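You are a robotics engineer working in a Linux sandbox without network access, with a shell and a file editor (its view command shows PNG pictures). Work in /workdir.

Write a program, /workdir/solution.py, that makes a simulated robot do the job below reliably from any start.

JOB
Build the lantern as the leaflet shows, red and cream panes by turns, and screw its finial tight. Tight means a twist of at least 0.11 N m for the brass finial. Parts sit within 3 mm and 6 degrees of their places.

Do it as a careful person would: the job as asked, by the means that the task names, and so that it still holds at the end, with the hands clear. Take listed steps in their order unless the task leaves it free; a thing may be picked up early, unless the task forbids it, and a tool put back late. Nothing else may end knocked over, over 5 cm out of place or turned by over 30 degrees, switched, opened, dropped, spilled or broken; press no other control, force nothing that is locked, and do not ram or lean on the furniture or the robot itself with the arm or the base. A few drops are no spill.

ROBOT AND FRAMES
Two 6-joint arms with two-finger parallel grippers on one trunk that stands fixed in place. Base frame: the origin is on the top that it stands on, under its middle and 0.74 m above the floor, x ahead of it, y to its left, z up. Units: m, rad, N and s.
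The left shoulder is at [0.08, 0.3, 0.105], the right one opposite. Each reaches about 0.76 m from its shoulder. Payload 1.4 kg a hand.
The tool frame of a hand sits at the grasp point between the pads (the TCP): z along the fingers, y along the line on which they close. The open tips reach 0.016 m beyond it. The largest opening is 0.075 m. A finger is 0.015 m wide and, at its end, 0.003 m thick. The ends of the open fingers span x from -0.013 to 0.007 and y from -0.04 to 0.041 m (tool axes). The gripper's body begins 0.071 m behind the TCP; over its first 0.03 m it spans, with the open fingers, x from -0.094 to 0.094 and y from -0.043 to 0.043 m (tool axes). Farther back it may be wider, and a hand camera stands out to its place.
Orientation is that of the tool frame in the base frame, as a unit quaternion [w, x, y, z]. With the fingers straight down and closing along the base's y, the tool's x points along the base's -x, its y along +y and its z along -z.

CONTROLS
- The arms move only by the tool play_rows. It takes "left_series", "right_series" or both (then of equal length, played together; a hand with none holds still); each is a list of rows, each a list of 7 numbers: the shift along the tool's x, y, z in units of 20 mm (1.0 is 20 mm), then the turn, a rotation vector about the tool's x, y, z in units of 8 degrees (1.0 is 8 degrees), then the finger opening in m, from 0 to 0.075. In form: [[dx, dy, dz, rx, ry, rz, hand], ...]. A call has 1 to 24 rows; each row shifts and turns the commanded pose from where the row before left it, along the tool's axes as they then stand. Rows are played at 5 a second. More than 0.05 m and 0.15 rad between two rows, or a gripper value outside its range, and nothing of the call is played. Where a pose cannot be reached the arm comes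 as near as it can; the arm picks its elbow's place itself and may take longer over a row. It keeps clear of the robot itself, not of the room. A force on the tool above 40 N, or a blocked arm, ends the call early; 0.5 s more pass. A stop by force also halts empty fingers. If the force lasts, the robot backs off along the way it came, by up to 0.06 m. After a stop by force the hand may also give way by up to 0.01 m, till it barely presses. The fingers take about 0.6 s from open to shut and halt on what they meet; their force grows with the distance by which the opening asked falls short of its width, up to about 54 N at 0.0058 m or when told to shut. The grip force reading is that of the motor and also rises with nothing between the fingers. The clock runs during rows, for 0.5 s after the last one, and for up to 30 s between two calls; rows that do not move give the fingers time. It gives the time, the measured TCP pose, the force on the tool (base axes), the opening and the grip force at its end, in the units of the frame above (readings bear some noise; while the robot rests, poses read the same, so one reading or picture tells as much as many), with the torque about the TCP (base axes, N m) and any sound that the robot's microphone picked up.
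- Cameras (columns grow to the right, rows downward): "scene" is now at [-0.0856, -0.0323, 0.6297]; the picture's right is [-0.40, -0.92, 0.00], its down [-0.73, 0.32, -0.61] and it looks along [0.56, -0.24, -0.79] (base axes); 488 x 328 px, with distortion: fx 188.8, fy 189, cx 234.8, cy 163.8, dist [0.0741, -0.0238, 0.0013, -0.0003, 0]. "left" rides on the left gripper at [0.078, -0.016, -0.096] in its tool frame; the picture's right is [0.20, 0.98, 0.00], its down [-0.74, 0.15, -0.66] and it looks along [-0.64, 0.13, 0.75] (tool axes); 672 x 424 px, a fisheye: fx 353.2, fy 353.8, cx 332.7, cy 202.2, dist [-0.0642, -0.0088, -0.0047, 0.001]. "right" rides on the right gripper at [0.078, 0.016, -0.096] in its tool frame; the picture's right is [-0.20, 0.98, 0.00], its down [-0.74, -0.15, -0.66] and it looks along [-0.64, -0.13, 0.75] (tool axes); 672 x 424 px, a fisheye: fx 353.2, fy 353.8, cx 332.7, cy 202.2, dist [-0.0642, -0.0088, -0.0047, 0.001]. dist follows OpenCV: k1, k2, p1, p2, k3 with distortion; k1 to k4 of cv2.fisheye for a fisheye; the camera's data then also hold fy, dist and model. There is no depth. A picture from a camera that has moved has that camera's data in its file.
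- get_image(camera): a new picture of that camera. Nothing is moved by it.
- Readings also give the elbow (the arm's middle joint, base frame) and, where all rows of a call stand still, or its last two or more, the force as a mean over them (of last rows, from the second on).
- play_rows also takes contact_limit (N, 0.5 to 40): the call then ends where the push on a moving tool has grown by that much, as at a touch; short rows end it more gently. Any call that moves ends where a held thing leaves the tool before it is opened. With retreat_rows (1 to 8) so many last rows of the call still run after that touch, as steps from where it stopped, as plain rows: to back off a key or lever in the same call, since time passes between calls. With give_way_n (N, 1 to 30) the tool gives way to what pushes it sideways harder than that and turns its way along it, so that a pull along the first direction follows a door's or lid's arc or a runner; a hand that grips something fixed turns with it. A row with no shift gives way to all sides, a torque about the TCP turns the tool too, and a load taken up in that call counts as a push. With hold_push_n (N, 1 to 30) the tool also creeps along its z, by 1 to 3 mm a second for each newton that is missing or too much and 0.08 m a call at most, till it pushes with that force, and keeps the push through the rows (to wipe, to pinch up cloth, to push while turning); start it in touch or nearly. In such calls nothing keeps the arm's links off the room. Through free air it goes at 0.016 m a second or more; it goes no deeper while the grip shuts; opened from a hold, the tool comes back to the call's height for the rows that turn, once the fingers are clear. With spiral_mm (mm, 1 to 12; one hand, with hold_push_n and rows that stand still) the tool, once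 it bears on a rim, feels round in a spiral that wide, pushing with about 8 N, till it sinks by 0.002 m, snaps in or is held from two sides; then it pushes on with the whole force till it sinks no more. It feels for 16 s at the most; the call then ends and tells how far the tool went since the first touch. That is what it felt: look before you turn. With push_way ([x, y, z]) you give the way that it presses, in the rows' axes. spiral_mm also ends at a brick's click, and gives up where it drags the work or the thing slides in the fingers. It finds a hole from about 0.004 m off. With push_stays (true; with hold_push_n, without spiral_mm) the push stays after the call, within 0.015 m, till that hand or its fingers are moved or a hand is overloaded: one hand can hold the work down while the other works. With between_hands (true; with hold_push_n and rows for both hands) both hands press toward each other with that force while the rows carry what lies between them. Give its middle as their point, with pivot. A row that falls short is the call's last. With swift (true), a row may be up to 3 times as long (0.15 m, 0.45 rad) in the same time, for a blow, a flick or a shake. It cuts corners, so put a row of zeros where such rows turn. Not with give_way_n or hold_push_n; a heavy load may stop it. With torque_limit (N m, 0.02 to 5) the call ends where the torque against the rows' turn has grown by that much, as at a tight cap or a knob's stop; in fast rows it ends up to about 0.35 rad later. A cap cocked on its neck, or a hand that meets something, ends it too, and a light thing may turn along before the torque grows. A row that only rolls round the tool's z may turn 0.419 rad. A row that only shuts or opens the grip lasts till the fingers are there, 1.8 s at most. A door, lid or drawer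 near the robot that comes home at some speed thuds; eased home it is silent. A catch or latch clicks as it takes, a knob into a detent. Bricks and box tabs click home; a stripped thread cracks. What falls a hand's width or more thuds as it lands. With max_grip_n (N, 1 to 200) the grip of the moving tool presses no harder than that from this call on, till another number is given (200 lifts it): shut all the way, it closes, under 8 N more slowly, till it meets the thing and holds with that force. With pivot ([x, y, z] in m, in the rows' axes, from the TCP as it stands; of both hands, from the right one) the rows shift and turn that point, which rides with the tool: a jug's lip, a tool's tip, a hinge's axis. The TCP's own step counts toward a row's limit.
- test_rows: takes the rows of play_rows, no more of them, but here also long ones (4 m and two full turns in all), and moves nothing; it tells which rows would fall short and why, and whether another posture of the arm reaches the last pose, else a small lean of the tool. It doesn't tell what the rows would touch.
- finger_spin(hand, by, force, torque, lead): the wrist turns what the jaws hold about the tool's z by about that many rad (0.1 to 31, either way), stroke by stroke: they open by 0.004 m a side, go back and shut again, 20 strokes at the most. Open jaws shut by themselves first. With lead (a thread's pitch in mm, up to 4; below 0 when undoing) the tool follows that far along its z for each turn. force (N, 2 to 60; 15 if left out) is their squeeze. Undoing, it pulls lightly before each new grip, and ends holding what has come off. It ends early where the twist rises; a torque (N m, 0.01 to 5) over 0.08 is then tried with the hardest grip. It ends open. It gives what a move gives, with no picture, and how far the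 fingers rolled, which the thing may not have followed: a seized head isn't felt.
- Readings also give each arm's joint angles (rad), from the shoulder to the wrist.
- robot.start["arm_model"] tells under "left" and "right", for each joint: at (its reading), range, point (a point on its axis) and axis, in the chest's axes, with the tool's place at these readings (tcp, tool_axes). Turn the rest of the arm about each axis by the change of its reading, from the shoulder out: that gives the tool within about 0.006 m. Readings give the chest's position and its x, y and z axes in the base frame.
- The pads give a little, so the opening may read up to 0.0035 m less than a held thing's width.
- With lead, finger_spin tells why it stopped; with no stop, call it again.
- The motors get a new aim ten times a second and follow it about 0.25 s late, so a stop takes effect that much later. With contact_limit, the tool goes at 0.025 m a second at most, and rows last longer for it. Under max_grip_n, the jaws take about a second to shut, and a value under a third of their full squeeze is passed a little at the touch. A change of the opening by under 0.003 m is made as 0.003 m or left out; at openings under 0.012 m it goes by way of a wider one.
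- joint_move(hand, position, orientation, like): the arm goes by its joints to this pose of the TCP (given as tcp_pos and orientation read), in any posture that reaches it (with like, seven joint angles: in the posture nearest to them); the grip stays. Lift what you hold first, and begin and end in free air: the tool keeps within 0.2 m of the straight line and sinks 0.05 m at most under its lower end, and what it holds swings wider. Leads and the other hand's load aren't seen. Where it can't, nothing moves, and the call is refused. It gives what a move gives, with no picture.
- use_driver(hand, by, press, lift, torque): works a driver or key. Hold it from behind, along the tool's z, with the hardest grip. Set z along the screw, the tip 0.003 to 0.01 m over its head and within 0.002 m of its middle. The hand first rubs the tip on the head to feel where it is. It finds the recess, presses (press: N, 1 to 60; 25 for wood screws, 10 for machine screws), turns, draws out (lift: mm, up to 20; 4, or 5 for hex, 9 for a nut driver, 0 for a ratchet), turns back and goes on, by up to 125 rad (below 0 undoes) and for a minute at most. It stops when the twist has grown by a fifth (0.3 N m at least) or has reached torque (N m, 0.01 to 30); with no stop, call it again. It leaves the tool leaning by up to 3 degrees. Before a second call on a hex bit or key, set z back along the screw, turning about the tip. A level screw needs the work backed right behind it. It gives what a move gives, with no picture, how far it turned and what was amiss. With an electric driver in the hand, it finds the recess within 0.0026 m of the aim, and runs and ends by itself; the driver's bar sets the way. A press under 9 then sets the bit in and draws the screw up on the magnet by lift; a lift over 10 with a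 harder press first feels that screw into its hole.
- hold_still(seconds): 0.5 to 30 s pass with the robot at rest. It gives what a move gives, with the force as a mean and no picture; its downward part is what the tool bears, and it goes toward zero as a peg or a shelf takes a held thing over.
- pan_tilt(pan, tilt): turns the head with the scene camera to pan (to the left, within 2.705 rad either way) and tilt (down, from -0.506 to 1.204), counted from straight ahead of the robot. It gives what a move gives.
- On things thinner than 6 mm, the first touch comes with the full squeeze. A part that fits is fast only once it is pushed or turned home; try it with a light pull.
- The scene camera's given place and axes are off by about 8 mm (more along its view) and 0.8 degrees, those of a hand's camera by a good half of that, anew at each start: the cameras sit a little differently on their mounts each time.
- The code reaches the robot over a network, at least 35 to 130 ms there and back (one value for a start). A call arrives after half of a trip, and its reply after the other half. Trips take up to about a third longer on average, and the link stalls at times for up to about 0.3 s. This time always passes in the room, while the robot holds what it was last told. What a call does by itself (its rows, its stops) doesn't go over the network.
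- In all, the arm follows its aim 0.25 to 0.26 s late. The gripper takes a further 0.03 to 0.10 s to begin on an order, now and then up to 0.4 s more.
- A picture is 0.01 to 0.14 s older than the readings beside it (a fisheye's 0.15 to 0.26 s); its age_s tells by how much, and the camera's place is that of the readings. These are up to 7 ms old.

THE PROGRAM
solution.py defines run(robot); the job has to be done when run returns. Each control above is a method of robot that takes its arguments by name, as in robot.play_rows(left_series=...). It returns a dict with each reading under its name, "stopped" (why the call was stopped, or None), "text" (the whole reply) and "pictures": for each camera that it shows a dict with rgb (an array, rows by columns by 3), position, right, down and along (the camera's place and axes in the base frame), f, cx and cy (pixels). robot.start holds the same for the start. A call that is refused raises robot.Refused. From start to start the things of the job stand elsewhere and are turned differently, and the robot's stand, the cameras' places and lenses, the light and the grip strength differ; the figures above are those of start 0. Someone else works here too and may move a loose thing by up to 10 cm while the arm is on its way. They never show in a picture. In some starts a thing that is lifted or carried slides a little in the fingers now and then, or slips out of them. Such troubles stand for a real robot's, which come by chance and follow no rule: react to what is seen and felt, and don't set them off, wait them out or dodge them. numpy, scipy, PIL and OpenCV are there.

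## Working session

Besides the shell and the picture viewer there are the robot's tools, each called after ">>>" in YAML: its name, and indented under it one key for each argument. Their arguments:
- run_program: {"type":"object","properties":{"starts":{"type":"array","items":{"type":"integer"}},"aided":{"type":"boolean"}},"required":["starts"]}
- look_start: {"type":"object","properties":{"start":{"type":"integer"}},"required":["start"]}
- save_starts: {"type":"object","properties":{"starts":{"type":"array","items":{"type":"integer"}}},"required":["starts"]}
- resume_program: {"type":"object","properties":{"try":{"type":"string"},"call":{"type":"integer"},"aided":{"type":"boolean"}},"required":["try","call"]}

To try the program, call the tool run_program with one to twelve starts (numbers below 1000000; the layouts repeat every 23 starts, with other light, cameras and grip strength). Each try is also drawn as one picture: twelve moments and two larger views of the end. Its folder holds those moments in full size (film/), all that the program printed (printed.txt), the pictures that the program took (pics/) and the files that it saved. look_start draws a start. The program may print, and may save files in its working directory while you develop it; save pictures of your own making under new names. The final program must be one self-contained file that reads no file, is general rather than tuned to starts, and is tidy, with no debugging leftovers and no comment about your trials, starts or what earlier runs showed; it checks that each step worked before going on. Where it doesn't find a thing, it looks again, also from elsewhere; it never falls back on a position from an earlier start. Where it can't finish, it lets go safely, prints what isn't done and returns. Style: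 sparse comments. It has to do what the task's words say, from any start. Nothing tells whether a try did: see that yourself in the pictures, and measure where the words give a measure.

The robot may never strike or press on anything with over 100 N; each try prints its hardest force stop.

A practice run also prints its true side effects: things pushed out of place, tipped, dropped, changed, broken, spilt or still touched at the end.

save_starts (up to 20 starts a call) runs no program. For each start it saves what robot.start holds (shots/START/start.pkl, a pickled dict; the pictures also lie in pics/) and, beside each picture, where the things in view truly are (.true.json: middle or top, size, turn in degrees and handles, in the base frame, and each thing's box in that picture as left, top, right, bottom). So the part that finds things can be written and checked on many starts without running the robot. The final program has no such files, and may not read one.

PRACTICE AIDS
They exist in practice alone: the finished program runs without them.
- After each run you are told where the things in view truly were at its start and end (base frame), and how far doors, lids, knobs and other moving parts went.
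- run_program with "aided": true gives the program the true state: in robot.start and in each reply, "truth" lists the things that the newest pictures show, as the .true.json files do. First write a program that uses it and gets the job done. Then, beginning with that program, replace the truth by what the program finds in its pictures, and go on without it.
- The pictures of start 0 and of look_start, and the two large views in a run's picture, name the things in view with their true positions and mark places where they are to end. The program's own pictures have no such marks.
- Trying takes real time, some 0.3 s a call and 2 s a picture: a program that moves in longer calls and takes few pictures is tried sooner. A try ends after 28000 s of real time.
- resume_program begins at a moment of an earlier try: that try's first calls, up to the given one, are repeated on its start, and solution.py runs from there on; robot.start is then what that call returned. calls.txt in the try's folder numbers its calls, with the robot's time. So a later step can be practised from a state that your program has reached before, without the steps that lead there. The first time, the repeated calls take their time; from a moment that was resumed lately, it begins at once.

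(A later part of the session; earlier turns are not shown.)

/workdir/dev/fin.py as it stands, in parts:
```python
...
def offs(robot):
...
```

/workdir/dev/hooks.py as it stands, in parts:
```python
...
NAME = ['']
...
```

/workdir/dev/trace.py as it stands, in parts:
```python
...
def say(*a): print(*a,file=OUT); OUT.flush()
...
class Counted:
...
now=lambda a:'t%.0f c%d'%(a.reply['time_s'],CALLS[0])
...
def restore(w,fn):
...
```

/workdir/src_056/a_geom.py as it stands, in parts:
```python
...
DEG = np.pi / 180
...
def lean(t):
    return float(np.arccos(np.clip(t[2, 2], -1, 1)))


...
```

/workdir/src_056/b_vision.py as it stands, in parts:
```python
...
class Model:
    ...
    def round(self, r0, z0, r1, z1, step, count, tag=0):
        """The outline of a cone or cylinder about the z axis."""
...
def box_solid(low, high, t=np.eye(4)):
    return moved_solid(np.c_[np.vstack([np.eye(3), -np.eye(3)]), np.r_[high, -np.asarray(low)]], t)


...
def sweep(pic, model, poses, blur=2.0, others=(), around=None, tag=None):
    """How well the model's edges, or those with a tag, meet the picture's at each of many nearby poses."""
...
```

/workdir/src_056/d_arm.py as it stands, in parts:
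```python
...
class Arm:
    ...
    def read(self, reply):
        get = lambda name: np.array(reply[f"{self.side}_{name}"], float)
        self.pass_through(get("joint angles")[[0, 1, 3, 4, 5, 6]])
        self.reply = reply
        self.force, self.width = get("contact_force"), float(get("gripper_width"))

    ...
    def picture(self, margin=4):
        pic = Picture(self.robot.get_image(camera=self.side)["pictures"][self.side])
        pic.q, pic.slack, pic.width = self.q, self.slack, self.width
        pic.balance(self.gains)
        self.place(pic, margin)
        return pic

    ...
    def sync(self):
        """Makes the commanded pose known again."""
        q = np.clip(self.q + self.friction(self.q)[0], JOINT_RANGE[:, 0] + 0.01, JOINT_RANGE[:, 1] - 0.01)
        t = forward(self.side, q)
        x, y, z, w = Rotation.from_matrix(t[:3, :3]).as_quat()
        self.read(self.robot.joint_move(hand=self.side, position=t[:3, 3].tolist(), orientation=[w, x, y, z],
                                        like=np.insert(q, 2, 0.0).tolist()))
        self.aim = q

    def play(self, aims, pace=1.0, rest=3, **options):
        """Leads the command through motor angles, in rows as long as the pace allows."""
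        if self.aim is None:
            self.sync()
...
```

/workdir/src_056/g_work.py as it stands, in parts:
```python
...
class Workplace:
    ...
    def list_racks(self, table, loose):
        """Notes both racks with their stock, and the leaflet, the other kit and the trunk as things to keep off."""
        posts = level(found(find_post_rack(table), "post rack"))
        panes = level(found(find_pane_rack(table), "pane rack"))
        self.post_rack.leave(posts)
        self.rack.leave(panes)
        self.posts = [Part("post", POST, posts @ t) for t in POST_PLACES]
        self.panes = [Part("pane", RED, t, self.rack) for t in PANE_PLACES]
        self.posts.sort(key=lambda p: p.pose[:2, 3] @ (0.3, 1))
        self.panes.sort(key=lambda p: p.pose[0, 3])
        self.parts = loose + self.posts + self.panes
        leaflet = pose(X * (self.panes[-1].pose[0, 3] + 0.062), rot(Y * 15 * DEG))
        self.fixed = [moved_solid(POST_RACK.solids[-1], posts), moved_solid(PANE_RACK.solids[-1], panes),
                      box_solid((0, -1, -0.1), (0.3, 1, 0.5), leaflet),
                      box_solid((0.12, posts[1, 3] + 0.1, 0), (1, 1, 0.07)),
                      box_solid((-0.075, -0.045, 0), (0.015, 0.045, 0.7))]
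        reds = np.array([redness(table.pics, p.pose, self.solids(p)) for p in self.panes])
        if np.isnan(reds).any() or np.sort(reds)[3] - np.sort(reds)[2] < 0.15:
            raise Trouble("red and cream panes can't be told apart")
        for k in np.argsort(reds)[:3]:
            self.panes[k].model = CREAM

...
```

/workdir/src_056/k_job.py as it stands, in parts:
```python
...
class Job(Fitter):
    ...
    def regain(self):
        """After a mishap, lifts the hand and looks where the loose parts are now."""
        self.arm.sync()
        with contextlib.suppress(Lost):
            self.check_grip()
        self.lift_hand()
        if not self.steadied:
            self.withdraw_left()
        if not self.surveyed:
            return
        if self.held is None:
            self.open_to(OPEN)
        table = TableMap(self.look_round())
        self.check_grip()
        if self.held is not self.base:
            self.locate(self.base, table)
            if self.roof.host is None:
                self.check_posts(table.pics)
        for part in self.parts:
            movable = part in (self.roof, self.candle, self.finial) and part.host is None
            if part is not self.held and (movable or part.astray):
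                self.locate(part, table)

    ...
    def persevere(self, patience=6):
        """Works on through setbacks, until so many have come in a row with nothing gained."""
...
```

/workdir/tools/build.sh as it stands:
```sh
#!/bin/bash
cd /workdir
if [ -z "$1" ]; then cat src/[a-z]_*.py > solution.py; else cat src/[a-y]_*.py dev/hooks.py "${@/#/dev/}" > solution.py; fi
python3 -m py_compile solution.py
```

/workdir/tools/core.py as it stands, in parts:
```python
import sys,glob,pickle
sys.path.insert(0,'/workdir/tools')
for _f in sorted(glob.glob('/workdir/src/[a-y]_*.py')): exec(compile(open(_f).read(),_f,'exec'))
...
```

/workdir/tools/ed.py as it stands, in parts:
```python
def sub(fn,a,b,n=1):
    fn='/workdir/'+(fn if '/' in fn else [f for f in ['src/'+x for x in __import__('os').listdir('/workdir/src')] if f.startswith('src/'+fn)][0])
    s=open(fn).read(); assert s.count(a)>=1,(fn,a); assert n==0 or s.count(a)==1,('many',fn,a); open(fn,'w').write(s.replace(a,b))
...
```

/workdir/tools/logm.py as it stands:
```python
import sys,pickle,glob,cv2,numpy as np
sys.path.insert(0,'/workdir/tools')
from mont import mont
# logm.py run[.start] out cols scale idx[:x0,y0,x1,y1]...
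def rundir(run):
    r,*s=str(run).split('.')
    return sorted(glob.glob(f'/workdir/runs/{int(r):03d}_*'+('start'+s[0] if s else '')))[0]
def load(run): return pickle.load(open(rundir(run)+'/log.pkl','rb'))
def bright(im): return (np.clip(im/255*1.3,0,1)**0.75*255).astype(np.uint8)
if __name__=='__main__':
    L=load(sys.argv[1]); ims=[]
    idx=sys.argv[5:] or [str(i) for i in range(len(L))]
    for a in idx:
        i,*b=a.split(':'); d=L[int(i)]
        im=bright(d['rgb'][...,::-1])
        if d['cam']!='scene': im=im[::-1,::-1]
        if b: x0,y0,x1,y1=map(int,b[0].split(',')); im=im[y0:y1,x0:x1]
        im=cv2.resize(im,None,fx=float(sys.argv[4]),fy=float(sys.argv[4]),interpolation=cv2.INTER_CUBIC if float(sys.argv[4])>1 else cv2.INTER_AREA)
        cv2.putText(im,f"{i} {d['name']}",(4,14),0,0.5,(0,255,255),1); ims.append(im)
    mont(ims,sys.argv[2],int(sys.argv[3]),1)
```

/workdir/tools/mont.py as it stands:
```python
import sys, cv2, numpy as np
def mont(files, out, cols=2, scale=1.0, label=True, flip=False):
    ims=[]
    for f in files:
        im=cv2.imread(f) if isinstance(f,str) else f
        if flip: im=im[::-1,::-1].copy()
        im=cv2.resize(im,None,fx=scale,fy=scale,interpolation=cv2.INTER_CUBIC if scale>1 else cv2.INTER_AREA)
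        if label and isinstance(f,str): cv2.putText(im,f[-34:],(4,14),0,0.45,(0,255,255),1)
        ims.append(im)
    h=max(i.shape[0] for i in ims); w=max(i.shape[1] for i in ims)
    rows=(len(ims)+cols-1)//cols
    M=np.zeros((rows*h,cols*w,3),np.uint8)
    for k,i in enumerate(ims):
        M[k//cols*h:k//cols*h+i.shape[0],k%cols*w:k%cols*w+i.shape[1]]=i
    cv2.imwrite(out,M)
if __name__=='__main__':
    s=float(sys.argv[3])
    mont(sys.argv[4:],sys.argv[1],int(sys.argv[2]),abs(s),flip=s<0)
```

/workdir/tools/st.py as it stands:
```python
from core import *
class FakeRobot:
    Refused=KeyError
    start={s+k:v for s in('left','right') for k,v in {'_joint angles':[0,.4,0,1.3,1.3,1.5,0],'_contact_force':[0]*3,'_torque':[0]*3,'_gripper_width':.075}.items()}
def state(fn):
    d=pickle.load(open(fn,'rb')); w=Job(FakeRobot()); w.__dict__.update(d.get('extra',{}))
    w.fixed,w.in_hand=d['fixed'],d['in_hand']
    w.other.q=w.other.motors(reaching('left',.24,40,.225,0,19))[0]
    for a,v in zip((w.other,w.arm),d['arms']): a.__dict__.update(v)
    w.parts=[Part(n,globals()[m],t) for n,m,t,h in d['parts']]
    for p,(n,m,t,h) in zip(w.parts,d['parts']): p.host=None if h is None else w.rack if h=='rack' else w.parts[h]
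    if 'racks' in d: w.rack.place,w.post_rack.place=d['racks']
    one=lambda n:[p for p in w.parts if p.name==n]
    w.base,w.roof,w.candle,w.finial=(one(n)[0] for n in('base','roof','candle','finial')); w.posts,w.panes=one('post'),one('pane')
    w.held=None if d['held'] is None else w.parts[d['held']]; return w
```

View /workdir/view/stuck.png

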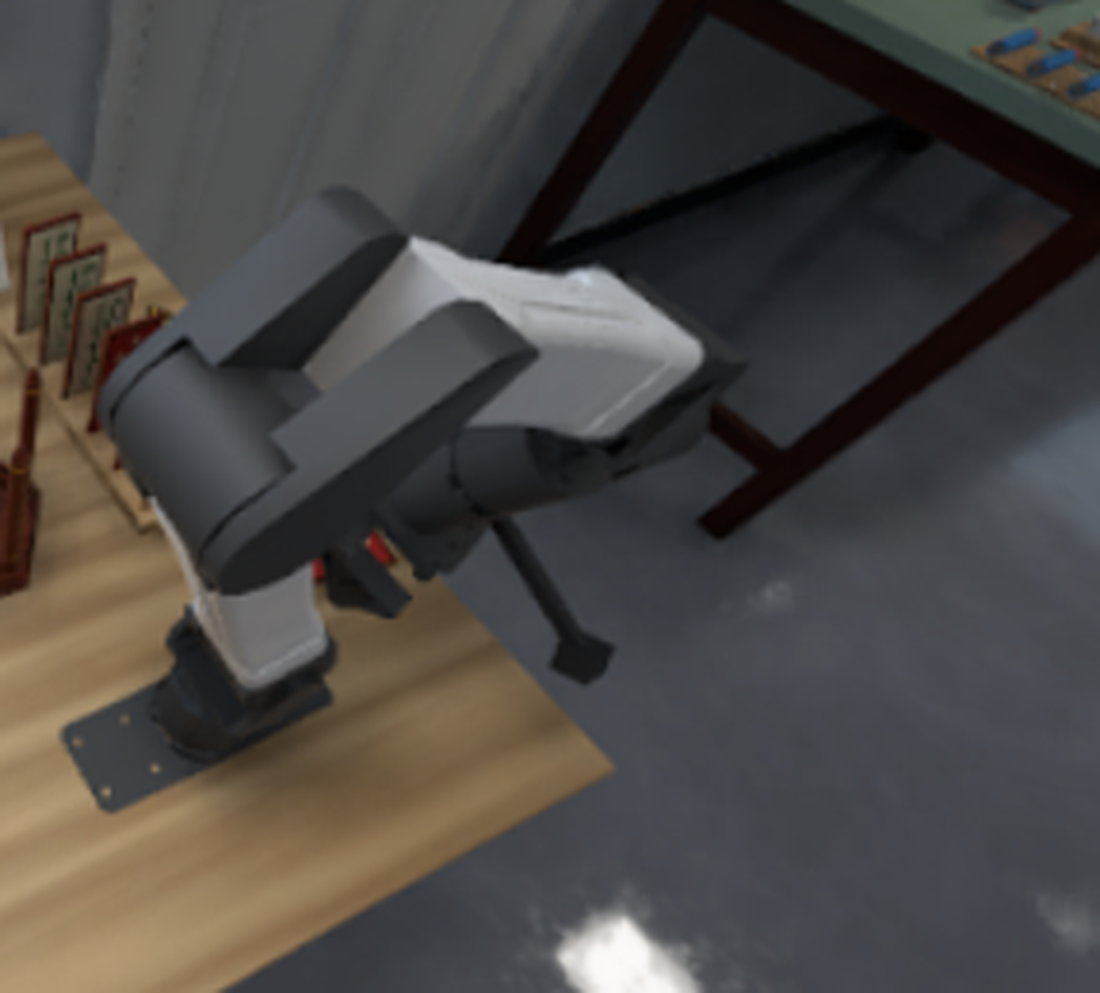

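```bash
cd /workdir; cat tools/ed.py; cat > /tmp/e1.py <<'E'
import sys; sys.path.insert(0,'/workdir/tools')
from ed import *
sub('d_','''        """Makes the commanded pose known again."""
''','''        """Makes the commanded pose known again; right by the robot's own body it can only be guessed."""
''')
sub('d_','''        self.read(self.robot.joint_move(hand=self.side, position=t[:3, 3].tolist(), orientation=[w, x, y, z],
                                        like=np.insert(q, 2, 0.0).tolist()))
        self.aim = q
''','''        try:
            self.read(self.robot.joint_move(hand=self.side, position=t[:3, 3].tolist(), orientation=[w, x, y, z],
                                            like=np.insert(q, 2, 0.0).tolist()))
            self.aim = q
        except self.robot.Refused:
            self.aim = q if self.aim is None else self.aim
''')
sub('g_','''and the leaflet, the other kit and the trunk as things to keep off."""''','''and the leaflet, the other kit and the robot's stand to keep off."""''')
sub('g_','''                      box_solid((-0.075, -0.045, 0), (0.015, 0.045, 0.7))]
''','''                      box_solid((-0.075, -0.045, 0), (0.015, 0.045, 0.7)),
                      box_solid((0.02, -0.402, 0), (0.1, -0.198, 0.035))]
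''')
sub('k_','''            movable = part in (self.roof, self.candle, self.finial) and part.host is None
            if part is not self.held and (movable or part.astray):
''','''            in_rack = part.name == "post" and lean(part.pose) < 20 * DEG
            if part not in (self.held, self.base) and (part.astray or part.host is None and not in_rack):
''')
E
python3 /tmp/e1.py; grep -n "self.fixed" src/*.py; cat src/e_find.py | sed -n 200,344p
```

```text
def sub(fn,a,b,n=1):
    fn='/workdir/'+(fn if '/' in fn else [f for f in ['src/'+x for x in __import__('os').listdir('/workdir/src')] if f.startswith('src/'+fn)][0])
    s=open(fn).read(); assert s.count(a)>=1,(fn,a); assert n==0 or s.count(a)==1,('many',fn,a); open(fn,'w').write(s.replace(a,b))
def between(fn,a,b,new):
    fn='/workdir/'+(fn if '/' in fn else [f for f in ['src/'+x for x in __import__('os').listdir('/workdir/src')] if f.startswith('src/'+fn)][0])
    s=open(fn).read(); i=s.index(a); j=s.index(b,i) if b else len(s); open(fn,'w').write(s[:i]+new+s[j:])
src/g_work.py:67:        self.parts, self.posts, self.panes, self.fixed = [], [], [], []
src/g_work.py:77:        return self.fixed + self.other.bulk() + [s for p in self.known(*without) for s in p.solids()]
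src/g_work.py:172:            if not self.fixed:
src/g_work.py:235:        self.fixed = [moved_solid(POST_RACK.solids[-1], posts), moved_solid(PANE_RACK.solids[-1], panes),
src/i_build.py:374:        room, left = Room(self.arm, self.solids(self.base, self.candle)), Room(self.other, self.fixed, None, OPEN)
def lying_strays(table, model):
    """Rough poses of a part that lies flat, on the table or on a rack."""
    t = lying(model, np.zeros(2), 0)
    balls = moved_balls(model.balls, t)
    box = ((np.abs(balls[:, :2]) + balls[:, 3:]).max(0) + 0.008) * np.array([[1, 1], [-1, 1], [-1, -1], [1, -1]])
    around = np.vstack([spaced(a, b, int(length(a - b) / 0.003)) for a, b in zip(box, np.roll(box, 1, 0))])
    return [shifted(place @ t, Z * z) for z in (0.0, 0.015) for image in [table.level(model.tint, t[2, 3] + z)]
            for place in table.pattern([(image, apply(t, model.tinted)[:, :2], 1), (image, around, -1)], 2)]


def leaning_strays(table, model, near):
    """Rough poses of a part that stands or leans in any way, the likeliest first."""
    cell = np.array([table.STEP, table.STEP, 0.005])
    first, heights = np.r_[table.LOW, cell[2] / 2], np.arange(cell[2] / 2, 0.16, cell[2])
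    volume = np.dstack([table.level(model.tint, z) for z in heights])
    blurred = functools.lru_cache(None)(lambda size: gaussian_filter(volume, size * MM / cell, mode="nearest"))
    contrast = functools.lru_cache(None)(lambda blur: blurred(blur - 1.5) - 0.7 * blurred(20))

    def score(poses, blur, _):
        points = model.tinted @ poses[:, :3, :3].transpose(0, 2, 1) + poses[:, None, :3, 3]
        values = map_coordinates(contrast(blur), np.moveaxis((points - first) / cell, -1, 0), order=1, mode="nearest")
        z = points[..., 2]
        return 3 * (values - 60 * np.abs(z - z.clip(heights[0], heights[-1]))).mean(1) - 6 * z.min(1)

    options, covered = [], np.full((1, 3), np.inf)
    far, low = 0.5 * np.linalg.norm(table.grid - near[:2], axis=-1), contrast(5) - 1.5 * heights
    for p, at in table.peaks(low.max(2) - far, 30, 0.025, least=-1):
        t = pose(np.r_[p, heights[low[at].argmax()]] - model.middle)
        if len(options) < 12 and (len(options) < 2 or np.linalg.norm(covered[:, :2] - p, axis=1).min() > 0.012):
            for wide in (1.0, 0.3):
                t = narrow_down(score, t, pose(apply(t, model.middle)), np.repeat([0.03, 1.6], 3) * wide, 8000)[0]
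            options.append((score(t[None], 2.5, None)[0] / 3 - far[at], t))
            covered = np.vstack([covered, apply(t, model.balls[:, :3])])
    return [t for _, t in sorted(options, key=lambda o: -o[0])]


def strays(pics, model, known, near):
    """Rough poses of a part, from its tint where the known balls don't account for it."""
    views, distinct = [copy.copy(pic) for pic in pics], []
    for view in views:
        view.blind = view.blind.copy()
        for balls in known:
            blind_out(view, balls, 2)
    table = TableMap(views, 15)
    for t in lying_strays(table, model) + leaning_strays(table, model, near):
        if all(length(apply(t - other, model.middle)) > 0.008 for other in distinct):
            distinct.append(t)
    return distinct[:9]


def at_rest(model, t):
    """The pose on the table that is most like another, upright or lying."""
    middle = apply(t, model.middle)
    return flat(*middle[:2], heading(t[:3, 0])) if abs(t[2, 2]) > 0.8 else lying(model, middle, heading(t[:3, 2]))


def refine(pics, model, t, others):
    """The match and the pose of a model whose rough pose may be off in any way, from several pictures at once."""
    def score(poses, blur, best):
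        return sum((sweep(pic, model, poses, 0.6 * blur, others, best) for pic in pics), np.zeros(len(poses)))

    pics, options = clearest(pics, model, t, others, 5), []
    starts = (t, np.repeat([4 * MM, 4 * DEG], 3), 0.0), (at_rest(model, t), ON_TABLE * 0.6, 0.05)
    for rough, deviations, bonus in starts:
        frame = pose(apply(rough, model.middle))
        for guess in (rough, rough @ upended(model)):
            guess = narrow_down(score, guess, frame, deviations, 600)[0]
            root = spread_at(frame, deviations / 2, guess)
            best = fit(pics, model, guess, root @ root.T, (4, 3, 2, 2, 1.5), others).pose
            root = spread_at(frame, 1.5 * SHAKE, best)
            fits = [fit(pic, model, best, root @ root.T, (3, 2, 2, 1.5), others) for pic in pics]
            match = sum(f.match * f.seen for f in fits) / (sum(f.seen for f in fits) + 25)
            if model is CANDLE:
                match += 0.4 * flame_seen(pics, best) - 0.1
            options.append((match + bonus + 0.03 * best[2, 2], best))
    return max(options, key=lambda o: o[0])


def flame_seen(pics, t):
    """Only its flame tells the candle's ends apart."""
    points, body = apply(t, spaced(0.05 * Z, 0.06 * Z, 5)), [moved_solid(CANDLE.solids[0], t)]
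    tints = [pic.sample(uv, pic.tint("brass"))[pic.usable(uv) & ~hidden(points, pic.pose[:3, 3], body)]
             for pic in pics for uv in [pic.project(points)]]
    return sum(map(sum, tints)) / (sum(map(len, tints)) + 1)


def upended(model):
    return turned(np.eye(4), Y * np.pi, model.middle)


def redness(pics, t, others):
    """How much of a pane's silk looks red."""
    shares = []
    for pic in pics:
        eye = apply(inv(t), pic.pose[:3, 3])
        points = apply(t, [[np.sign(eye[0]) * PANE[0] / 2, y, z] for y in (-0.012, 0, 0.012)
                           for z in np.linspace(0.03, 0.12, 10)])
        uv = pic.project(points)
        ok = pic.usable(uv) & ~hidden(points, pic.pose[:3, 3], others, 0.004)
        if abs(eye[0]) > 0.2 * length(eye - 0.1 * Z):
            shares += list(pic.sample(uv, pic.tint("red"))[ok])
    return float(np.mean(shares)) if len(shares) > 5 else np.nan


def near_edge(pic, t):
    """The way from a pane's middle to its edge on the camera's side, in its own axes."""
    return Y * np.sign(apply(inv(t), pic.pose[:3, 3])[1])


def foot_shift(pic, t):
    """How far towards the camera a held pane's foot is seen against the table, or None."""
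    steps, near = np.arange(-0.016, 0.016, 0.00025), near_edge(pic, t)
    uv = pic.project(apply(t, [[near * (PANE[1] / 2 + u) + X * x * MM for x in range(-2, 3)] for u in steps]))
    uv = uv[:np.r_[pic.usable(uv, 1).all(1), False].argmin()]
    if len(uv) < 3:
        return None
    runs = np.flatnonzero(np.diff(np.r_[False, pic.sample(uv, pic.tint("wood")).max(1) > 0.2, False])).reshape(-1, 2)
    end = runs[np.diff(runs).argmax(), 1] if len(runs) else 0
    if end == len(uv):
        return None
    first = max(end - 6, 0)
    return steps[first + np.gradient(pic.sample(uv)[..., 1].min(1))[first:first + 14].argmax()]


def pane_has_slid(pic, t):
    """The camera sees a held pane edge on, so only the ends of its near edge tell."""
    edge, drops = near_edge(pic, t) * PANE[1] / 2, np.arange(-0.003, 0.012, 0.0002)
    uv = pic.project(apply(t, [[edge + (x, 0, PANE[2] - d) for x in (-MM, 0, MM)] for d in drops]))
    tones = np.log(pic.sample(uv).mean(1) + 8)
    steps = np.linalg.norm(tones[6:] - tones[:-6], axis=1) * pic.usable(uv[:-6]).all(1)
    if steps.max() > 0.4 and drops[steps.argmax() + 3] > 0.003:
        return True
    shift = foot_shift(pic, t)
    return bool(pic.usable(pic.project(apply(t, edge)), 5)) if shift is None else abs(shift) > 0.0024


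def knocked(pics, post, others):
    """The pose of a post whose head isn't seen over its socket, or else None."""
    leans = np.array([(a, b, 0) for a in range(-11, 12) for b in range(-11, 12)]) * DEG
    poses = np.array([post @ turned(np.eye(4), v, 0.012 * Z) for v in leans])
    scores = [s for s in (sweep(pic, POST, poses, 3.0, others, post, HEAD) for pic in pics) if s.any()]
    if not scores:
        return None
    score = np.mean(scores, 0) - 0.5 * np.linalg.norm(leans, axis=1)
    return None if score.max() > 0.08 and length(leans[score.argmax()]) < 2.5 * DEG else poses[score.argmax()]
```

```bash
cd /workdir; cat tools/sweep.py; cat tools/core.py; cat tools/replay.py; ls shots | tr '\n' ' '
```

```text
from st import *
import json,time,glob
def layout(S):
    T={}
    for f in sorted(glob.glob(f'/workdir/shots/{S}/pics/*.true.json')):
        for t in json.load(open(f))['things']: T[(t['name'],tuple(t['centre']))]=t
    return list(T.values())
def job(S,rng,sig=2.7,more=(0,0)):
    w=state('/workdir/runs/049_start50/state_c43.pkl'); T=layout(S)
    one=lambda n:[t for t in T if t['name']==n]
    ps=np.array([t['centre'] for t in T if t['name'].endswith('silk pane')]); po=np.array([t['centre'] for t in T if t['name']=='lantern post'])
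    dy=ps[0,1]+.382; dx=-.05 if dy<-.12 else 0
    posts=flat(.23+dx,.023+dy,0); panes=flat(.3395+dx,-.382+dy,0)
    ex=rng.normal(0,.008); S_=pose((ex+more[0],more[1],0))
    posts,panes=S_@posts,S_@panes
    w.post_rack.leave(posts); w.rack.leave(panes)
    for p,t in zip(w.posts,sorted(POST_PLACES,key=lambda t:t[:2,3]@(0.3,1))): p.leave(posts@t)
    leaflet = pose(X * (w.panes[-1].pose[0, 3] + 0.062), rot(Y * 15 * DEG))
    w.fixed = [moved_solid(POST_RACK.solids[-1], posts), moved_solid(PANE_RACK.solids[-1], panes),
                      box_solid((0, -1, -0.1), (0.3, 1, 0.5), leaflet),
                      box_solid((0.12, posts[1, 3] + 0.1, 0), (1, 1, 0.07)),
                      box_solid((-0.075, -0.045, 0), (0.015, 0.045, 0.7))]
    for p,n in((w.base,'lantern base'),(w.roof,'lantern roof'),(w.candle,'electric candle')):
        t=one(n)[0]; p.leave(S_@flat(*t['centre'][:2],t['yaw']*DEG))
    t=one('brass finial')[0]
    w.finial.leave(S_@(lying(FINIAL,t['centre'],rng.uniform(0,6.3) if rng.random()<.7 else t['yaw']*DEG) if t['tilt']>45 else flat(*t['centre'][:2],0)))
    for a in (w.arm,w.other):
        a.errors=USUAL.copy(); a.errors[3:6]=np.clip(rng.normal(0,sig,3),-5.5,5.5)*DEG; a.errors[1:3]=rng.normal(0,.5,2)*DEG; a.doubt=0
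    w.other.doubt=.04
    w.arm.q=w.arm.motors(reaching('right',.25,10,.205,0,15))[0]
    return w
LOG=[]
def patch(w):
    def travel(tool):
        path=w.way_to(tool)
        if not path: raise Trouble('no free way (%s spare %.3f)'%(w.held and w.held.name,w.arm.motors(tool)[1]))
        w.arm.q=path[-1]
    def at(tool): w.arm.q=w.arm.motors(tool)[0]
    def take(part,g,grasp):
        w.planned_hold=g; g=inv(part.pose)@w.leaned(part)@g; w.grasp=grasp; w.arm.opening=grasp.opening
        travel(way_out(w.arm,part.pose@g)[-1]); tool=part.pose@g
        sp=w.arm.motors(tool)[1]
        if sp<.02: LOG.append('%s tight %.3f'%(part.name,sp))
        if grasp is not GRASPS[part.name]: LOG.append('MAKESHIFT %s w%.0f'%(part.name,grasp.width*1e3))
        w.held=part; w.in_hand=squeezed(inv(tool)@part.pose,part.name=='pane'); w.arm.opening=0; at(shifted(tool,Z*(grasp.depth+.006)))
    def let_go(t,host=None):
        tool=t@inv(w.in_hand); w.arm.opening=w.grasp.opening-.004; w.held.leave(t if host is None else inv(host.pose)@t,host); w.held=None; at(way_out(w.arm,tool)[-1])
    def set_down(t):
        travel(shifted(t@inv(w.in_hand),Z*.018)); let_go(t)
    def put(seat,host):
        w.look=lambda h:(None,0.0)
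        part=w.held
        turn=w.reach(part,w.grasp).turn(placed(seat,host),inv(w.in_hand))[1]
        if turn is None: raise Trouble('awry '+part.name)
        ts,aside=seat@turn,.008*Z
        if host is w.base and (part.name == "pane" or part.name == "post" and len(w.racked()) < 6):
            aside = 0.032 * unit(host.pose[:3, :3] @ seat[:3, 3] * [1, 1, 0]) + 0.002 * Z
        travel(eased(w.arm,w.over(ts,host,.005,aside)))
        sp=min(w.arm.motors(w.over(ts,host,h))[1] for h in(.006,-w.grasp.depth))
        if sp<.02: LOG.append('put %s tight %.3f'%(part.name,sp))
        let_go(placed(ts,host),host)
    def straighten():
        w.arm.opening=.032
        for p in w.panes: travel(way_out(w.arm,p.pose@w.best_hold(p,p.pose))[-1])
    def steady():
        w.arm.opening=OPEN
        travel(reaching("right", 0.25, bearing_from("right", w.base.pose[:3, 3]) / DEG - 55, 0.2, 0, 15))
        with w.left_hand() as arm:
            arm.doubt=0; ways=ways_to_pinch(Room(arm,w.solids(*w.built()),None,OPEN),w.roof.pose); arm.opening=OPEN
            if not ways: raise Trouble('no pinch')
            *way,pinch=ways[0][1]; LOG.append('pinch %.0f/%.0f'%(ways[0][0]*1e3,length((way[0]-pinch)[:3,3])*1e3))
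            for b in way: travel(b)
            arm.opening=.005; at(pinch); arm.width=.005
        w.steadied=True
    def screw():
        w.arm.opening=.042; travel(w.round_finial(30))
        for z in (THREAD,0):
            w.finial.leave(pose(Z*(HUB_TOP+z)),w.roof); room=w.room(w.finial)
            s=[w.arm.motors(w.round_finial(y)) for y in range(-42,55,8)]
            sp,c=min(x[1] for x in s),min(room.clearance(x[0]) for x in s)
            if sp<.02 or c<.002: LOG.append('stroke spare %.3f clear %.4f'%(sp,c))
    w.travel,w.take,w.set_down,w.put,w.straighten_panes,w.steady_roof,w.screw_finial=travel,take,set_down,put,straighten,steady,screw
    w.open_to=lambda o:setattr(w.arm,'opening',o); w.see=lambda *a:None; w.see_lantern=lambda p:None; w.check_roof=lambda:None; w.arm.picture=lambda *a:None
    w.withdraw_left=lambda:None
if __name__=='__main__':
    for seed in range(int(sys.argv[1]),int(sys.argv[2])):
        S=[0,2,3,5,7,8,11,14,15,16,17,24,27][seed%13]; rng=np.random.default_rng(seed); LOG.clear(); t0=time.time()
        w=job(S,rng); patch(w)
        try: w.build_frame(); w.fit_finial(); r='ok'
        except Trouble as e: r='FAIL %s built %d'%(e,len(w.built()))
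        print(seed,'S',S,(w.arm.errors[3:6]/DEG).round(1),r,LOG,'base r %.2f b %.0f'%(radius_from('right',w.base.pose[:3,3]),bearing_from('right',w.base.pose[:3,3])/DEG),'%.0fs'%(time.time()-t0),flush=True)
import sys,glob,pickle
sys.path.insert(0,'/workdir/tools')
for _f in sorted(glob.glob('/workdir/src/[a-y]_*.py')): exec(compile(open(_f).read(),_f,'exec'))
from logm import load,bright,rundir
from mont import mont
np.set_printoptions(precision=4,suppress=True,linewidth=190)
DFit=collections.namedtuple("DFit","pose a b match seen marks hits")
def draw(pic,items,scale=2,crop=True,text='',pad=12):
    im=cv2.resize(bright(pic.rgb[...,::-1]),None,fx=scale,fy=scale,interpolation=cv2.INTER_CUBIC); allu=[]
    cs,_=cv2.findContours(cv2.resize(pic.blind,None,fx=scale,fy=scale,interpolation=cv2.INTER_NEAREST),cv2.RETR_LIST,cv2.CHAIN_APPROX_NONE); cv2.drawContours(im,cs,-1,(255,100,0),1)
    for it in items:
        if isinstance(it,DFit): u=pic.project(apply(it.pose,it.marks[:,:3])); h=it.hits
        else:
            mk=outline(pic,it[0],it[1]); u=pic.project(apply(it[1],mk[:,:3])); h=np.full(len(u),2)
        allu.append(u)
        for q,k in zip(u,h):
            x,y=np.rint((q+0.5)*scale-0.5).astype(int); cv2.circle(im,(int(x),int(y)),1 if scale>1.5 else 0,[(255,0,255),(0,255,0),(255,255,0)][int(k)],-1)
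    if crop and len(allu) and len(np.vstack(allu)):
        u=np.vstack(allu); a=np.maximum((u.min(0)-pad)*scale,0).astype(int); b=((u.max(0)+pad)*scale).astype(int); im=im[a[1]:b[1],a[0]:b[0]]
    im=np.ascontiguousarray(im[::-1,::-1] if pic.fisheye else im)
    cv2.putText(im,text,(3,12),0,0.42,(0,255,255),1); return im
def tr(d,name): return [t for t in d['truth'] if t['name']==name]
class _R: pass
def offline_arm(side='right'):
    r=_R(); r.start={side+'_joint angles':[0,.4,0,1.3,1.3,1.5,0],side+'_contact_force':[0]*3,side+'_torque':[0]*3,side+'_gripper_width':.075}
    return Arm(r,side)
def picof(a,d,margin=5,own=False):
    if own: a.errors=d['errors']; a.origin=d.get('origin',np.eye(4))
    pic=Picture(d); pic.q,pic.slack,pic.width=d['q'],d.get('slack',0),d['g']; pic.d=d; pic.balance(d.get('gains',a.gains)); a.place(pic,margin); return pic
from st import *
import json,os
def saved(run,S):
    """pictures of a final-build run as log records, keyed by call"""
    st=pickle.load(open(f'/workdir/shots/{S}/start.pkl','rb')); out={}
    def cam(d):
        u,_,v=np.linalg.svd(np.array([d['right'],d['down'],d['along']],float).T); return pose(d['position'],u@v)
    M={}
    for side in('left','right'):
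        M[side]=inv(forward(side,np.array(st[side+'_joint angles'])[[0,1,3,4,5,6]]))@cam(st['pictures'][side])
    for f in glob.glob(f'/workdir/runs/{run:03d}_start{S}/pics/*.json'):
        n,side=os.path.basename(f)[:-5].split('_')
        if side not in M: continue
        d=json.load(open(f)); d['rgb']=cv2.imread(f[:-5]+'.png')[...,::-1]; d['cam']=side
        d['q']=inverse(side,cam(d)@inv(M[side]))[0]; d['g']=.075; d['slack']=np.zeros(6); d['call']=int(n)
        if int(n): out[int(n)]=d
    ks=sorted(out)
    for a,b in zip(ks,ks[1:]):
        if out[a]['cam']==out[b]['cam']: out[b]['slack']=np.clip(-(out[b]['q']-out[a]['q'])/(.15*DEG),-1,1)
    return {k:out[k] for k in ks}
def surveyed(P,n1=13,n2=5):
    w=Job(FakeRobot()); w.other.q=w.other.motors(reaching('left',.24,40,.225,0,19))[0]; L=list(P.values())
    w.look_round=lambda:[picof(w.arm,d,18) for d in L[:n1]]
    w.pictures_of=lambda *a,**k:[picof(w.arm,d,4) for d in L[n1:n1+n2]]
    w.arm.q=L[n1-1]['q']; w.survey(); w.surveyed=True; return w
0 106 107 108 11 115 14 15 16 17 2 24 27 3 46 48 49 5 50 51 53 54 55 61 64 65 66 68 7 71 72 73 74 76 77 79 8 84 93 94 95 96 97 99 
```

```bash
cd /workdir/tools; python3 - <<'E'
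import sys; sys.path.insert(0,'/workdir/tools')
from ed import *
sub('tools/sweep.py','box_solid((-0.075, -0.045, 0), (0.015, 0.045, 0.7))]','box_solid((-0.075, -0.045, 0), (0.015, 0.045, 0.7)),box_solid((0.02, -0.402, 0), (0.1, -0.198, 0.035))]')
E
export OMP_NUM_THREADS=1 OPENBLAS_NUM_THREADS=1; (timeout 560 python3 sweep.py 0 13 > /tmp/sw_a.txt 2>&1 &  timeout 560 python3 sweep.py 13 26 > /tmp/sw_b.txt 2>&1; wait); cat /tmp/sw_a.txt /tmp/sw_b.txt | cut -c1-220
```

```text
0 S 0 [ 0.3 -1.4  1. ] ok ['pinch 28/112'] base r 0.27 b 22 128s
1 S 2 [ 0.9 -3.5  2.4] ok ['pinch 33/112', 'MAKESHIFT finial w25'] base r 0.27 b 22 140s
2 S 3 [-5.5  4.9  3.1] ok ['pinch 31/112', 'MAKESHIFT finial w25', 'stroke spare -0.006 clear 0.0111'] base r 0.27 b 22 136s
3 S 5 [-1.5 -1.2 -0.6] ok ['pinch 31/112', 'MAKESHIFT finial w25'] base r 0.27 b 22 139s
13 S 0 [2.6 0.2 3.6] ok ['pinch 31/112'] base r 0.27 b 22 118s
14 S 2 [-5.5 -1.   3.4] ok ['pinch 32/112', 'stroke spare -0.006 clear 0.0111'] base r 0.27 b 22 108s
15 S 3 [-1.4  1.4  2.2] ok ['pinch 32/112'] base r 0.27 b 22 120s
16 S 5 [ 2.8  4.9 -1. ] ok ['pinch 22/112'] base r 0.27 b 24 111s
```

```bash
cd /workdir/tools; export OMP_NUM_THREADS=1 OPENBLAS_NUM_THREADS=1; ( (for s in 8 7 5; do timeout 190 python3 sweep.py $s $((s+1)); done) > /tmp/sw_a.txt 2>&1 &  (for s in 21 19 23; do timeout 190 python3 sweep.py $s $((s+1)); done) > /tmp/sw_b.txt 2>&1; wait); cat /tmp/sw_a.txt /tmp/sw_b.txt | cut -c1-220
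```

```text
8 S 15 [-3.7 -0.9 -5.5] ok ['pinch 20/112', 'MAKESHIFT finial w25'] base r 0.27 b -14 145s
7 S 14 [-0.7 -2.4 -1.2] ok ['pinch 23/112'] base r 0.27 b 24 135s
5 S 8 [-0.7  1.1  3.1] ok ['pinch 30/112'] base r 0.27 b 22 112s
21 S 15 [ 4.6 -0.1 -2.2] ok ['pinch 36/112', 'MAKESHIFT finial w25'] base r 0.27 b -14 129s
19 S 11 [ 1.1 -1.7  1.8] ok ['pinch 48/112'] base r 0.27 b -2 126s
23 S 17 [-5.5  1.2 -5.5] ok ['pinch 9/78', 'stroke spare -0.006 clear 0.0111'] base r 0.27 b 28 134s
```

```bash
cd /workdir; cat > dev/p24.py <<'E'
def probe(robot):
    robot=Counted(robot); w=Job(robot); restore(w,'/workdir/runs/057_start48/state_c369.pkl')
    L=pickle.load(open('/workdir/runs/057_start48/log.pkl','rb')); w.arm.gains=[d for d in L if 'gains' in d][-1]['gains']; del L
    w.fixed.append(box_solid((0.02, -0.402, 0), (0.1, -0.198, 0.035)))
    class Enough(BaseException): pass
    _i=w.install
    def install(part,seat):
        loose=part.host is None; _i(part,seat)
        if loose: raise Enough()
    w.install=install; w.rise=w.regain
    try: w.persevere(3)
    except Enough: pass
    except Exception as e:
        print('ERROR',NAME[0],repr(e)); say(traceback.format_exc()); w.arm.picture()
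    say(offs(robot)); print(now(w.arm))
E
tools/build.sh trace.py fin.py p24.py
```

```text
(no output)
```

>>> resume_program:
  try: "057_start48"
  call: 368
  aided: true

```text
start 48: the program ran to its end; ended at 1074 s after 265 calls; force stops 0; side effects: none; picture: runs/058_start48/film.png
truly, at the start (base frame, m): lantern base middle [0.409, -0.203, 0.016], turned 83.0 degrees; electric candle middle [0.261, -0.203, 0.033], turned -155.0 degrees; lantern post middle [0.207, 0.069, 0.075], turned -90.0 degrees; red silk pane middle [0.227, -0.382, 0.069], turned -90.0 degrees; lantern post middle [0.207, 0.023, 0.075], turned -90.0 degrees; cream silk pane middle [0.362, -0.382, 0.069], turned -90.0 degrees; lantern post middle [0.207, -0.023, 0.075], turned -90.0 degrees; red silk pane middle [0.272, -0.382, 0.069], turned -90.0 degrees; lantern post middle [0.253, 0.069, 0.075], turned -90.0 degrees; cream silk pane middle [0.407, -0.382, 0.069], turned -90.0 degrees; lantern post middle [0.253, 0.023, 0.075], turned -90.0 degrees; red silk pane middle [0.317, -0.382, 0.069], turned -90.0 degrees; lantern post middle [0.253, -0.023, 0.075], turned -90.0 degrees; cream silk pane middle [0.452, -0.382, 0.069], turned -90.0 degrees; lantern roof middle [0.399, 0.027, 0.034], turned -99.0 degrees; model leg middle [0.367, 0.348, 0.033], turned -90.0 degrees
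truly, at the end (base frame, m): lantern base middle [0.292, -0.2, 0.016], turned 85.0 degrees; electric candle middle [0.292, -0.2, 0.051], turned -176.0 degrees; lantern post middle [0.233, -0.159, 0.092], turned -141.0 degrees; red silk pane middle [0.094, -0.114, 0.003], turned 110.0 degrees; lantern post middle [0.299, -0.129, 0.092], turned -110.0 degrees; cream silk pane middle [0.362, -0.382, 0.069], turned -90.0 degrees; lantern post middle [0.357, -0.17, 0.092], turned -125.0 degrees; red silk pane middle [0.229, -0.195, 0.084], turned 85.0 degrees; lantern post middle [0.227, -0.231, 0.092], turned -125.0 degrees; cream silk pane middle [0.407, -0.382, 0.069], turned -90.0 degrees; lantern post middle [0.285, -0.272, 0.092], turned -140.0 degrees; red silk pane middle [0.317, -0.258, 0.084], turned 24.0 degrees; lantern post middle [0.351, -0.242, 0.092], turned -141.0 degrees; cream silk pane middle [0.452, -0.382, 0.069], turned -90.0 degrees; lantern roof middle [0.399, 0.027, 0.034], turned -99.0 degrees; brass finial middle [0.412, -0.493, 0.012], turned -87.0 degrees
Setback: the pane is not where it was.
Setback: the pane is not where it was.
Setback: the pane is not where it was.
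t1074 c633
```

```bash
cd /workdir; cut -c1-230 runs/058_start48/trace.txt
```

```text
* regain t548 c369
  locate base  [-0.9 -1.8  0.3 -0.1  0.  -0.3] None true-est [-14.5  -8.8  -0.4] tilt 0/0.5
  locate roof  [ 0.5  0.1 -0.2  0.   0.1 -0. ] None true-est [ -9.7 -10.4  -0.6] tilt 0/0.2
  locate finial  [ 0.2  1.9 -1.8 -0.1 -0.   0. ] None no truth
  scour pane 0 12
   refine 13 [ 154.  -452.1    3.9] -> [ 153.3 -451.7    4.1] lean 90.4 0.86
   refine 13 [ 154.  -452.     2.5] -> [ 153.2 -451.7    4.3] lean 90.1 0.87
   refine 13 [ 157.  -431.     2.5] -> [ 153.1 -451.5    4.3] lean 89.9 0.88
   refine 13 [ 151.  -446.    17.5] -> [ 153.3 -451.7    4.3] lean 90.3 0.86
   refine 13 [ 154.  -425.    17.5] -> [ 155.1 -445.5    6.9] lean 90.1 0.67
   refine 13 [ 142.8 -446.6   54.7] -> [ 153.7 -451.     1.9] lean 90.5 0.87
   refine 13 [ 167.9 -434.9   27.2] -> [ 153.7 -450.7    1.9] lean 90.1 0.90
   refine 17 [ 153.7 -450.7    1.9] -> [ 154.8 -452.6    4.9] lean 89.8 0.77
  locate pane  [  0.5  -0.    0.3   0.7  -1.1 179.9] None true-est [-17.8  -4.4  -1.9] tilt 90/89.8
TAKE pane [ 288.2 -375.5] tilt 15 h 0.114 w 5 lean 0 t640 c407
  rack 17 [0.5 0.6 0.7 0.  0.  0. ] 0.79/351
  rack 18 [-0.1  0.5 -0.9  0.1 -0.  -0. ] 0.76/374
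  taken  0.0042 54.9
 PUT t660 c418
  lantern 19 [-1.3  2.2 -0.4  0.1  0.1  0.4] 0.71/633 true-est [-12.4 -10.2  -0. ]
   foot 19 -1.0
  lantern 20 [ 0.1 -1.6 -0.3 -0.3 -0.2 -0.3] 0.75/533 true-est [-13.2  -8.8   0.3]
  lower [-1.1 -0.2 16.2] -> [0.3 1.4 7.9] True F -0.9 t704 c449
  lower [-0.   1.5  0.6] -> [0.2 1.6 0.7] False F 2.6 t708 c452
  lantern 21 [ 0.   0.1  0.4 -0.1 -0.1  0. ] 0.76/540 true-est [-13.1  -9.   -0.1]
  DONE  true-est [-11.8  -8.6  -0.1] tilt 1/0.3
TAKE pane [ 333.6 -373.9] tilt 15 h 0.114 w 5 lean 0 t722 c458
  rack 22 [-1.  -0.6 -0.1 -0.1  0.1 -0.2] 0.77/320
  rack 23 [ 0.3  0.1  0.6 -0.   0.   0.2] 0.71/353
  taken  0.0042 54.7
 PUT t743 c469
  lantern 24 [-0.3 -0.4  0.1 -0.2  0.1  0. ] 0.77/492 true-est [-13.   -8.6  -0.2]
   foot 24 -1.2
  lantern 25 [ 0.3 -0.6  0.6 -0.2  0.   0.1] 0.75/493 true-est [-13.5  -8.2  -0.8]
  lower [-0.1 -0.2 15.6] -> [0.2 2.4 7.3] True F -0.6 t768 c487
  lower [ 0.   2.4 -0.4] -> [-0.1  2.4  0.1] False F 3.5 t772 c490
  lantern 26 [ 0.1  0.3  0.   0.1 -0.1 -0.1] 0.75/506 true-est [-13.5  -8.5  -0.8]
  DONE  true-est [-15.1 -10.2  -0.9] tilt 1/0.2
TAKE pane [ 165.  -387.4] tilt 64 h 0.120 w 52 lean 90 t785 c496
  see 27 [-1.5  0.6 -1.6  0.6 -0.1 -0.1] 0.72/71 true-est [-17.9  -6.1  -3.5] tilt 90/89.7
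  see 28 [-0.5 -0.6 -0.5 -0.3 -0.1 -0.1] 0.81/62 true-est [-17.7  -6.6  -4.1] tilt 90/89.7
  held 29 slid 1.6 [ 0.9  0.9 -0.3 -0.1 -0.6  0.2] 0.52/60 used true-est [-17.5  -6.7  -5.5] tilt 91/89.5
  taken  0.0517 16.7
 SET [ 171.8 -134.2    0. ] lean 0 yaw 26 t809 c513
  held 30 slid 0.6 [-0. -0.  0.  0.  0.  0.] 0.53/59 kept true-est [-6.3 -7.5  3.9] tilt 1/0.7
  set  true-est [-9.4 -0.5 22. ] tilt 1/0.0 t868 c544
TAKE pane [ 172.4 -141.5] tilt 15 h 0.114 w 5 lean 0 t868 c544
  see 31 [ 4.4  0.4  0.2 -0.  -3.  -2.2] 0.08/121 no truth
  taken the pane is not where it was 0.0317 0.1
! Lost('the pane is not where it was') t877 c546 < work:2666 build_frame:2489 fill:2427 install:2897 install:2407 fetch:2368 take:2113 approach:2103 see:2055
* regain t877 c546
  locate base  [ 1.2  1.5 -0.6  0.6  0.1  0.1] None true-est [-14.1 -10.1  -0.2] tilt 0/0.5
  locate roof  [-0.1 -0.2 -0.   0.1 -0.2  0.1] None true-est [ -9.6 -10.1  -0.6] tilt 0/0.4
  locate finial  [ 0.4 -1.5  2.8  0.1 -0.1  0. ] None no truth
  scour pane 32 44
   refine 13 [ 106.  -107.     2.5] -> [ 104.7 -107.3    2. ] lean 89.9 0.87
   refine 13 [127.  -98.    2.5] -> [ 104.9 -107.3    2.1] lean 90.2 0.87
   refine 13 [ 103.  -122.    17.5] -> [ 104.7 -107.2    2.1] lean 89.7 0.87
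   refine 17 [ 104.7 -107.2    2.1] -> [ 105.3 -108.1    3.4] lean 89.5 0.71
  locate pane  [  20.1   53.1    2.8 -123.8    5.7  124.8] None true-est [-11.3  -5.9  -0.4] tilt 90/89.5
TAKE pane [167.1 -84.9] tilt 76 h 0.120 w 52 lean 90 t961 c584
  see 49 [-1.1 -2.3  0.  -0.1 -0.1 -0.1] 0.66/62 true-est [-10.5  -7.9  -1.7] tilt 90/89.4
   [take pane 976.9] right hand out of reach, approached as far as the arm can: row 2 (row 2: the arm would meet the robot's body; short by 0.003 m and 0.0 rad)
  taken the pane is not where it was 0.0659 0.0
! Lost('the pane is not where it was') t977 c589 < work:2666 build_frame:2489 fill:2427 install:2897 install:2407 fetch:2367 restand:2360 take:2113 approach:2107
* regain t977 c589
  locate base  [-2.3 -1.8  0.3 -0.4  0.2  0.1] None true-est [-12.8  -7.6  -0.4] tilt 0/0.2
  locate roof  [-0.1 -0.7  0.  -0.1  0.2  0. ] None true-est [-9.9 -9.5 -0.6] tilt 0/0.2
  locate finial  [-0.5  0.6 -2.7 -0.  -0.  -0. ] None no truth
  scour pane 50 62
   refine 13 [ 104.5 -106.1    4.7] -> [ 105.2 -107.8    3.4] lean 90.1 0.75
   refine 13 [ 106.  -107.     2.5] -> [ 105.  -108.5    3.9] lean 89.9 0.73
   refine 17 [ 105.2 -107.8    3.4] -> [ 104.8 -107.4    2.8] lean 89.8 0.65
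  locate pane  [ 1.4  1.4  0.1 -0.1  0.4  0.1] None true-est [-10.8  -6.6   0.2] tilt 90/89.8
TAKE pane [166.6 -84.1] tilt 56 h 0.120 w 52 lean 90 t1060 c627
  see 67 [-1.3  0.1  0.4  0.1 -0.1 -0.1] 0.74/76 true-est [-10.5  -6.4  -1.2] tilt 90/89.7
   [take pane 1074.0] right hand out of reach, approached as far as the arm can: row 2 (row 2: the arm would meet the robot's body; short by 0.008 m and 0.0 rad)
  taken the pane is not where it was 0.0659 0.0
! Lost('the pane is not where it was') t1074 c632 < work:2666 build_frame:2489 fill:2427 install:2897 install:2407 fetch:2367 restand:2360 take:2113 approach:2107
base [0.292, -0.2] 85.0 | po1 [0 0 0] 0 | pa1 [142 -68 -81] 90 | po0 [-1 -1  0] 0 | pa3 [132 -13 -15] 0 | po5 [0 0 0] 0 | pa1 [1 1 0] 0 | po2 [0 1 0] 0 | pa3 [151  27 -15] 0 | po3 [ 0 -1  0] 0 | pa3 [ 1 -2  0] 1 | po4 [ 0 -1  0] 0
```

```bash
cd /workdir/tools; cat > /tmp/u4.py <<'E'
from st import *
R=pickle.load(open('/workdir/runs/058_start48/rec.pkl','rb'))
for i,r in enumerate(R):
    if r['side']=='right' and (r['name'].startswith('set') or any("robot's body" in e for e in r['extra'])):
        t=r['tool']; print(i,r['name'],r['t'],(r['q']/DEG).round(1),(t[:3,3]*1e3).round(1),'z',t[:3,2].round(3),'y',t[:3,1].round(3),'g',r['g'],r['gf'],'F',r['f'],[e[:30] for e in r['extra']])
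L=pickle.load(open('/workdir/runs/058_start48/log.pkl','rb'))
ims=[cv2.resize(bright(L[k]['rgb'][...,::-1]),None,fx=1,fy=1)[::-1,::-1] for k in (29,30,31,49)]
cv2.imwrite('/workdir/view/a.png',np.vstack([np.hstack(ims[:2]),np.hstack(ims[2:])]))
for k in (30,31): print([ (t['centre'],t['yaw'],t['tilt']) for t in L[k]['truth'] if 'red' in t['name']])
E
PYTHONPATH=. python3 /tmp/u4.py
```

```text
Traceback (most recent call last):
  File "/tmp/u4.py", line 1, in <module>
    from st import *
  File "/workdir/tools/st.py", line 1, in <module>
    from core import *
  File "/workdir/tools/core.py", line 3, in <module>
    for _f in sorted(glob.glob('/workdir/src/[a-y]_*.py')): exec(compile(open(_f).read(),_f,'exec'))
                                                            ~~~~^^^^^^^^^^^^^^^^^^^^^^^^^^^^^^^^^^^^
  File "/workdir/src/a_geom.py", line 12, in <module>
    import cv2
ModuleNotFoundError: No module named 'cv2'
```

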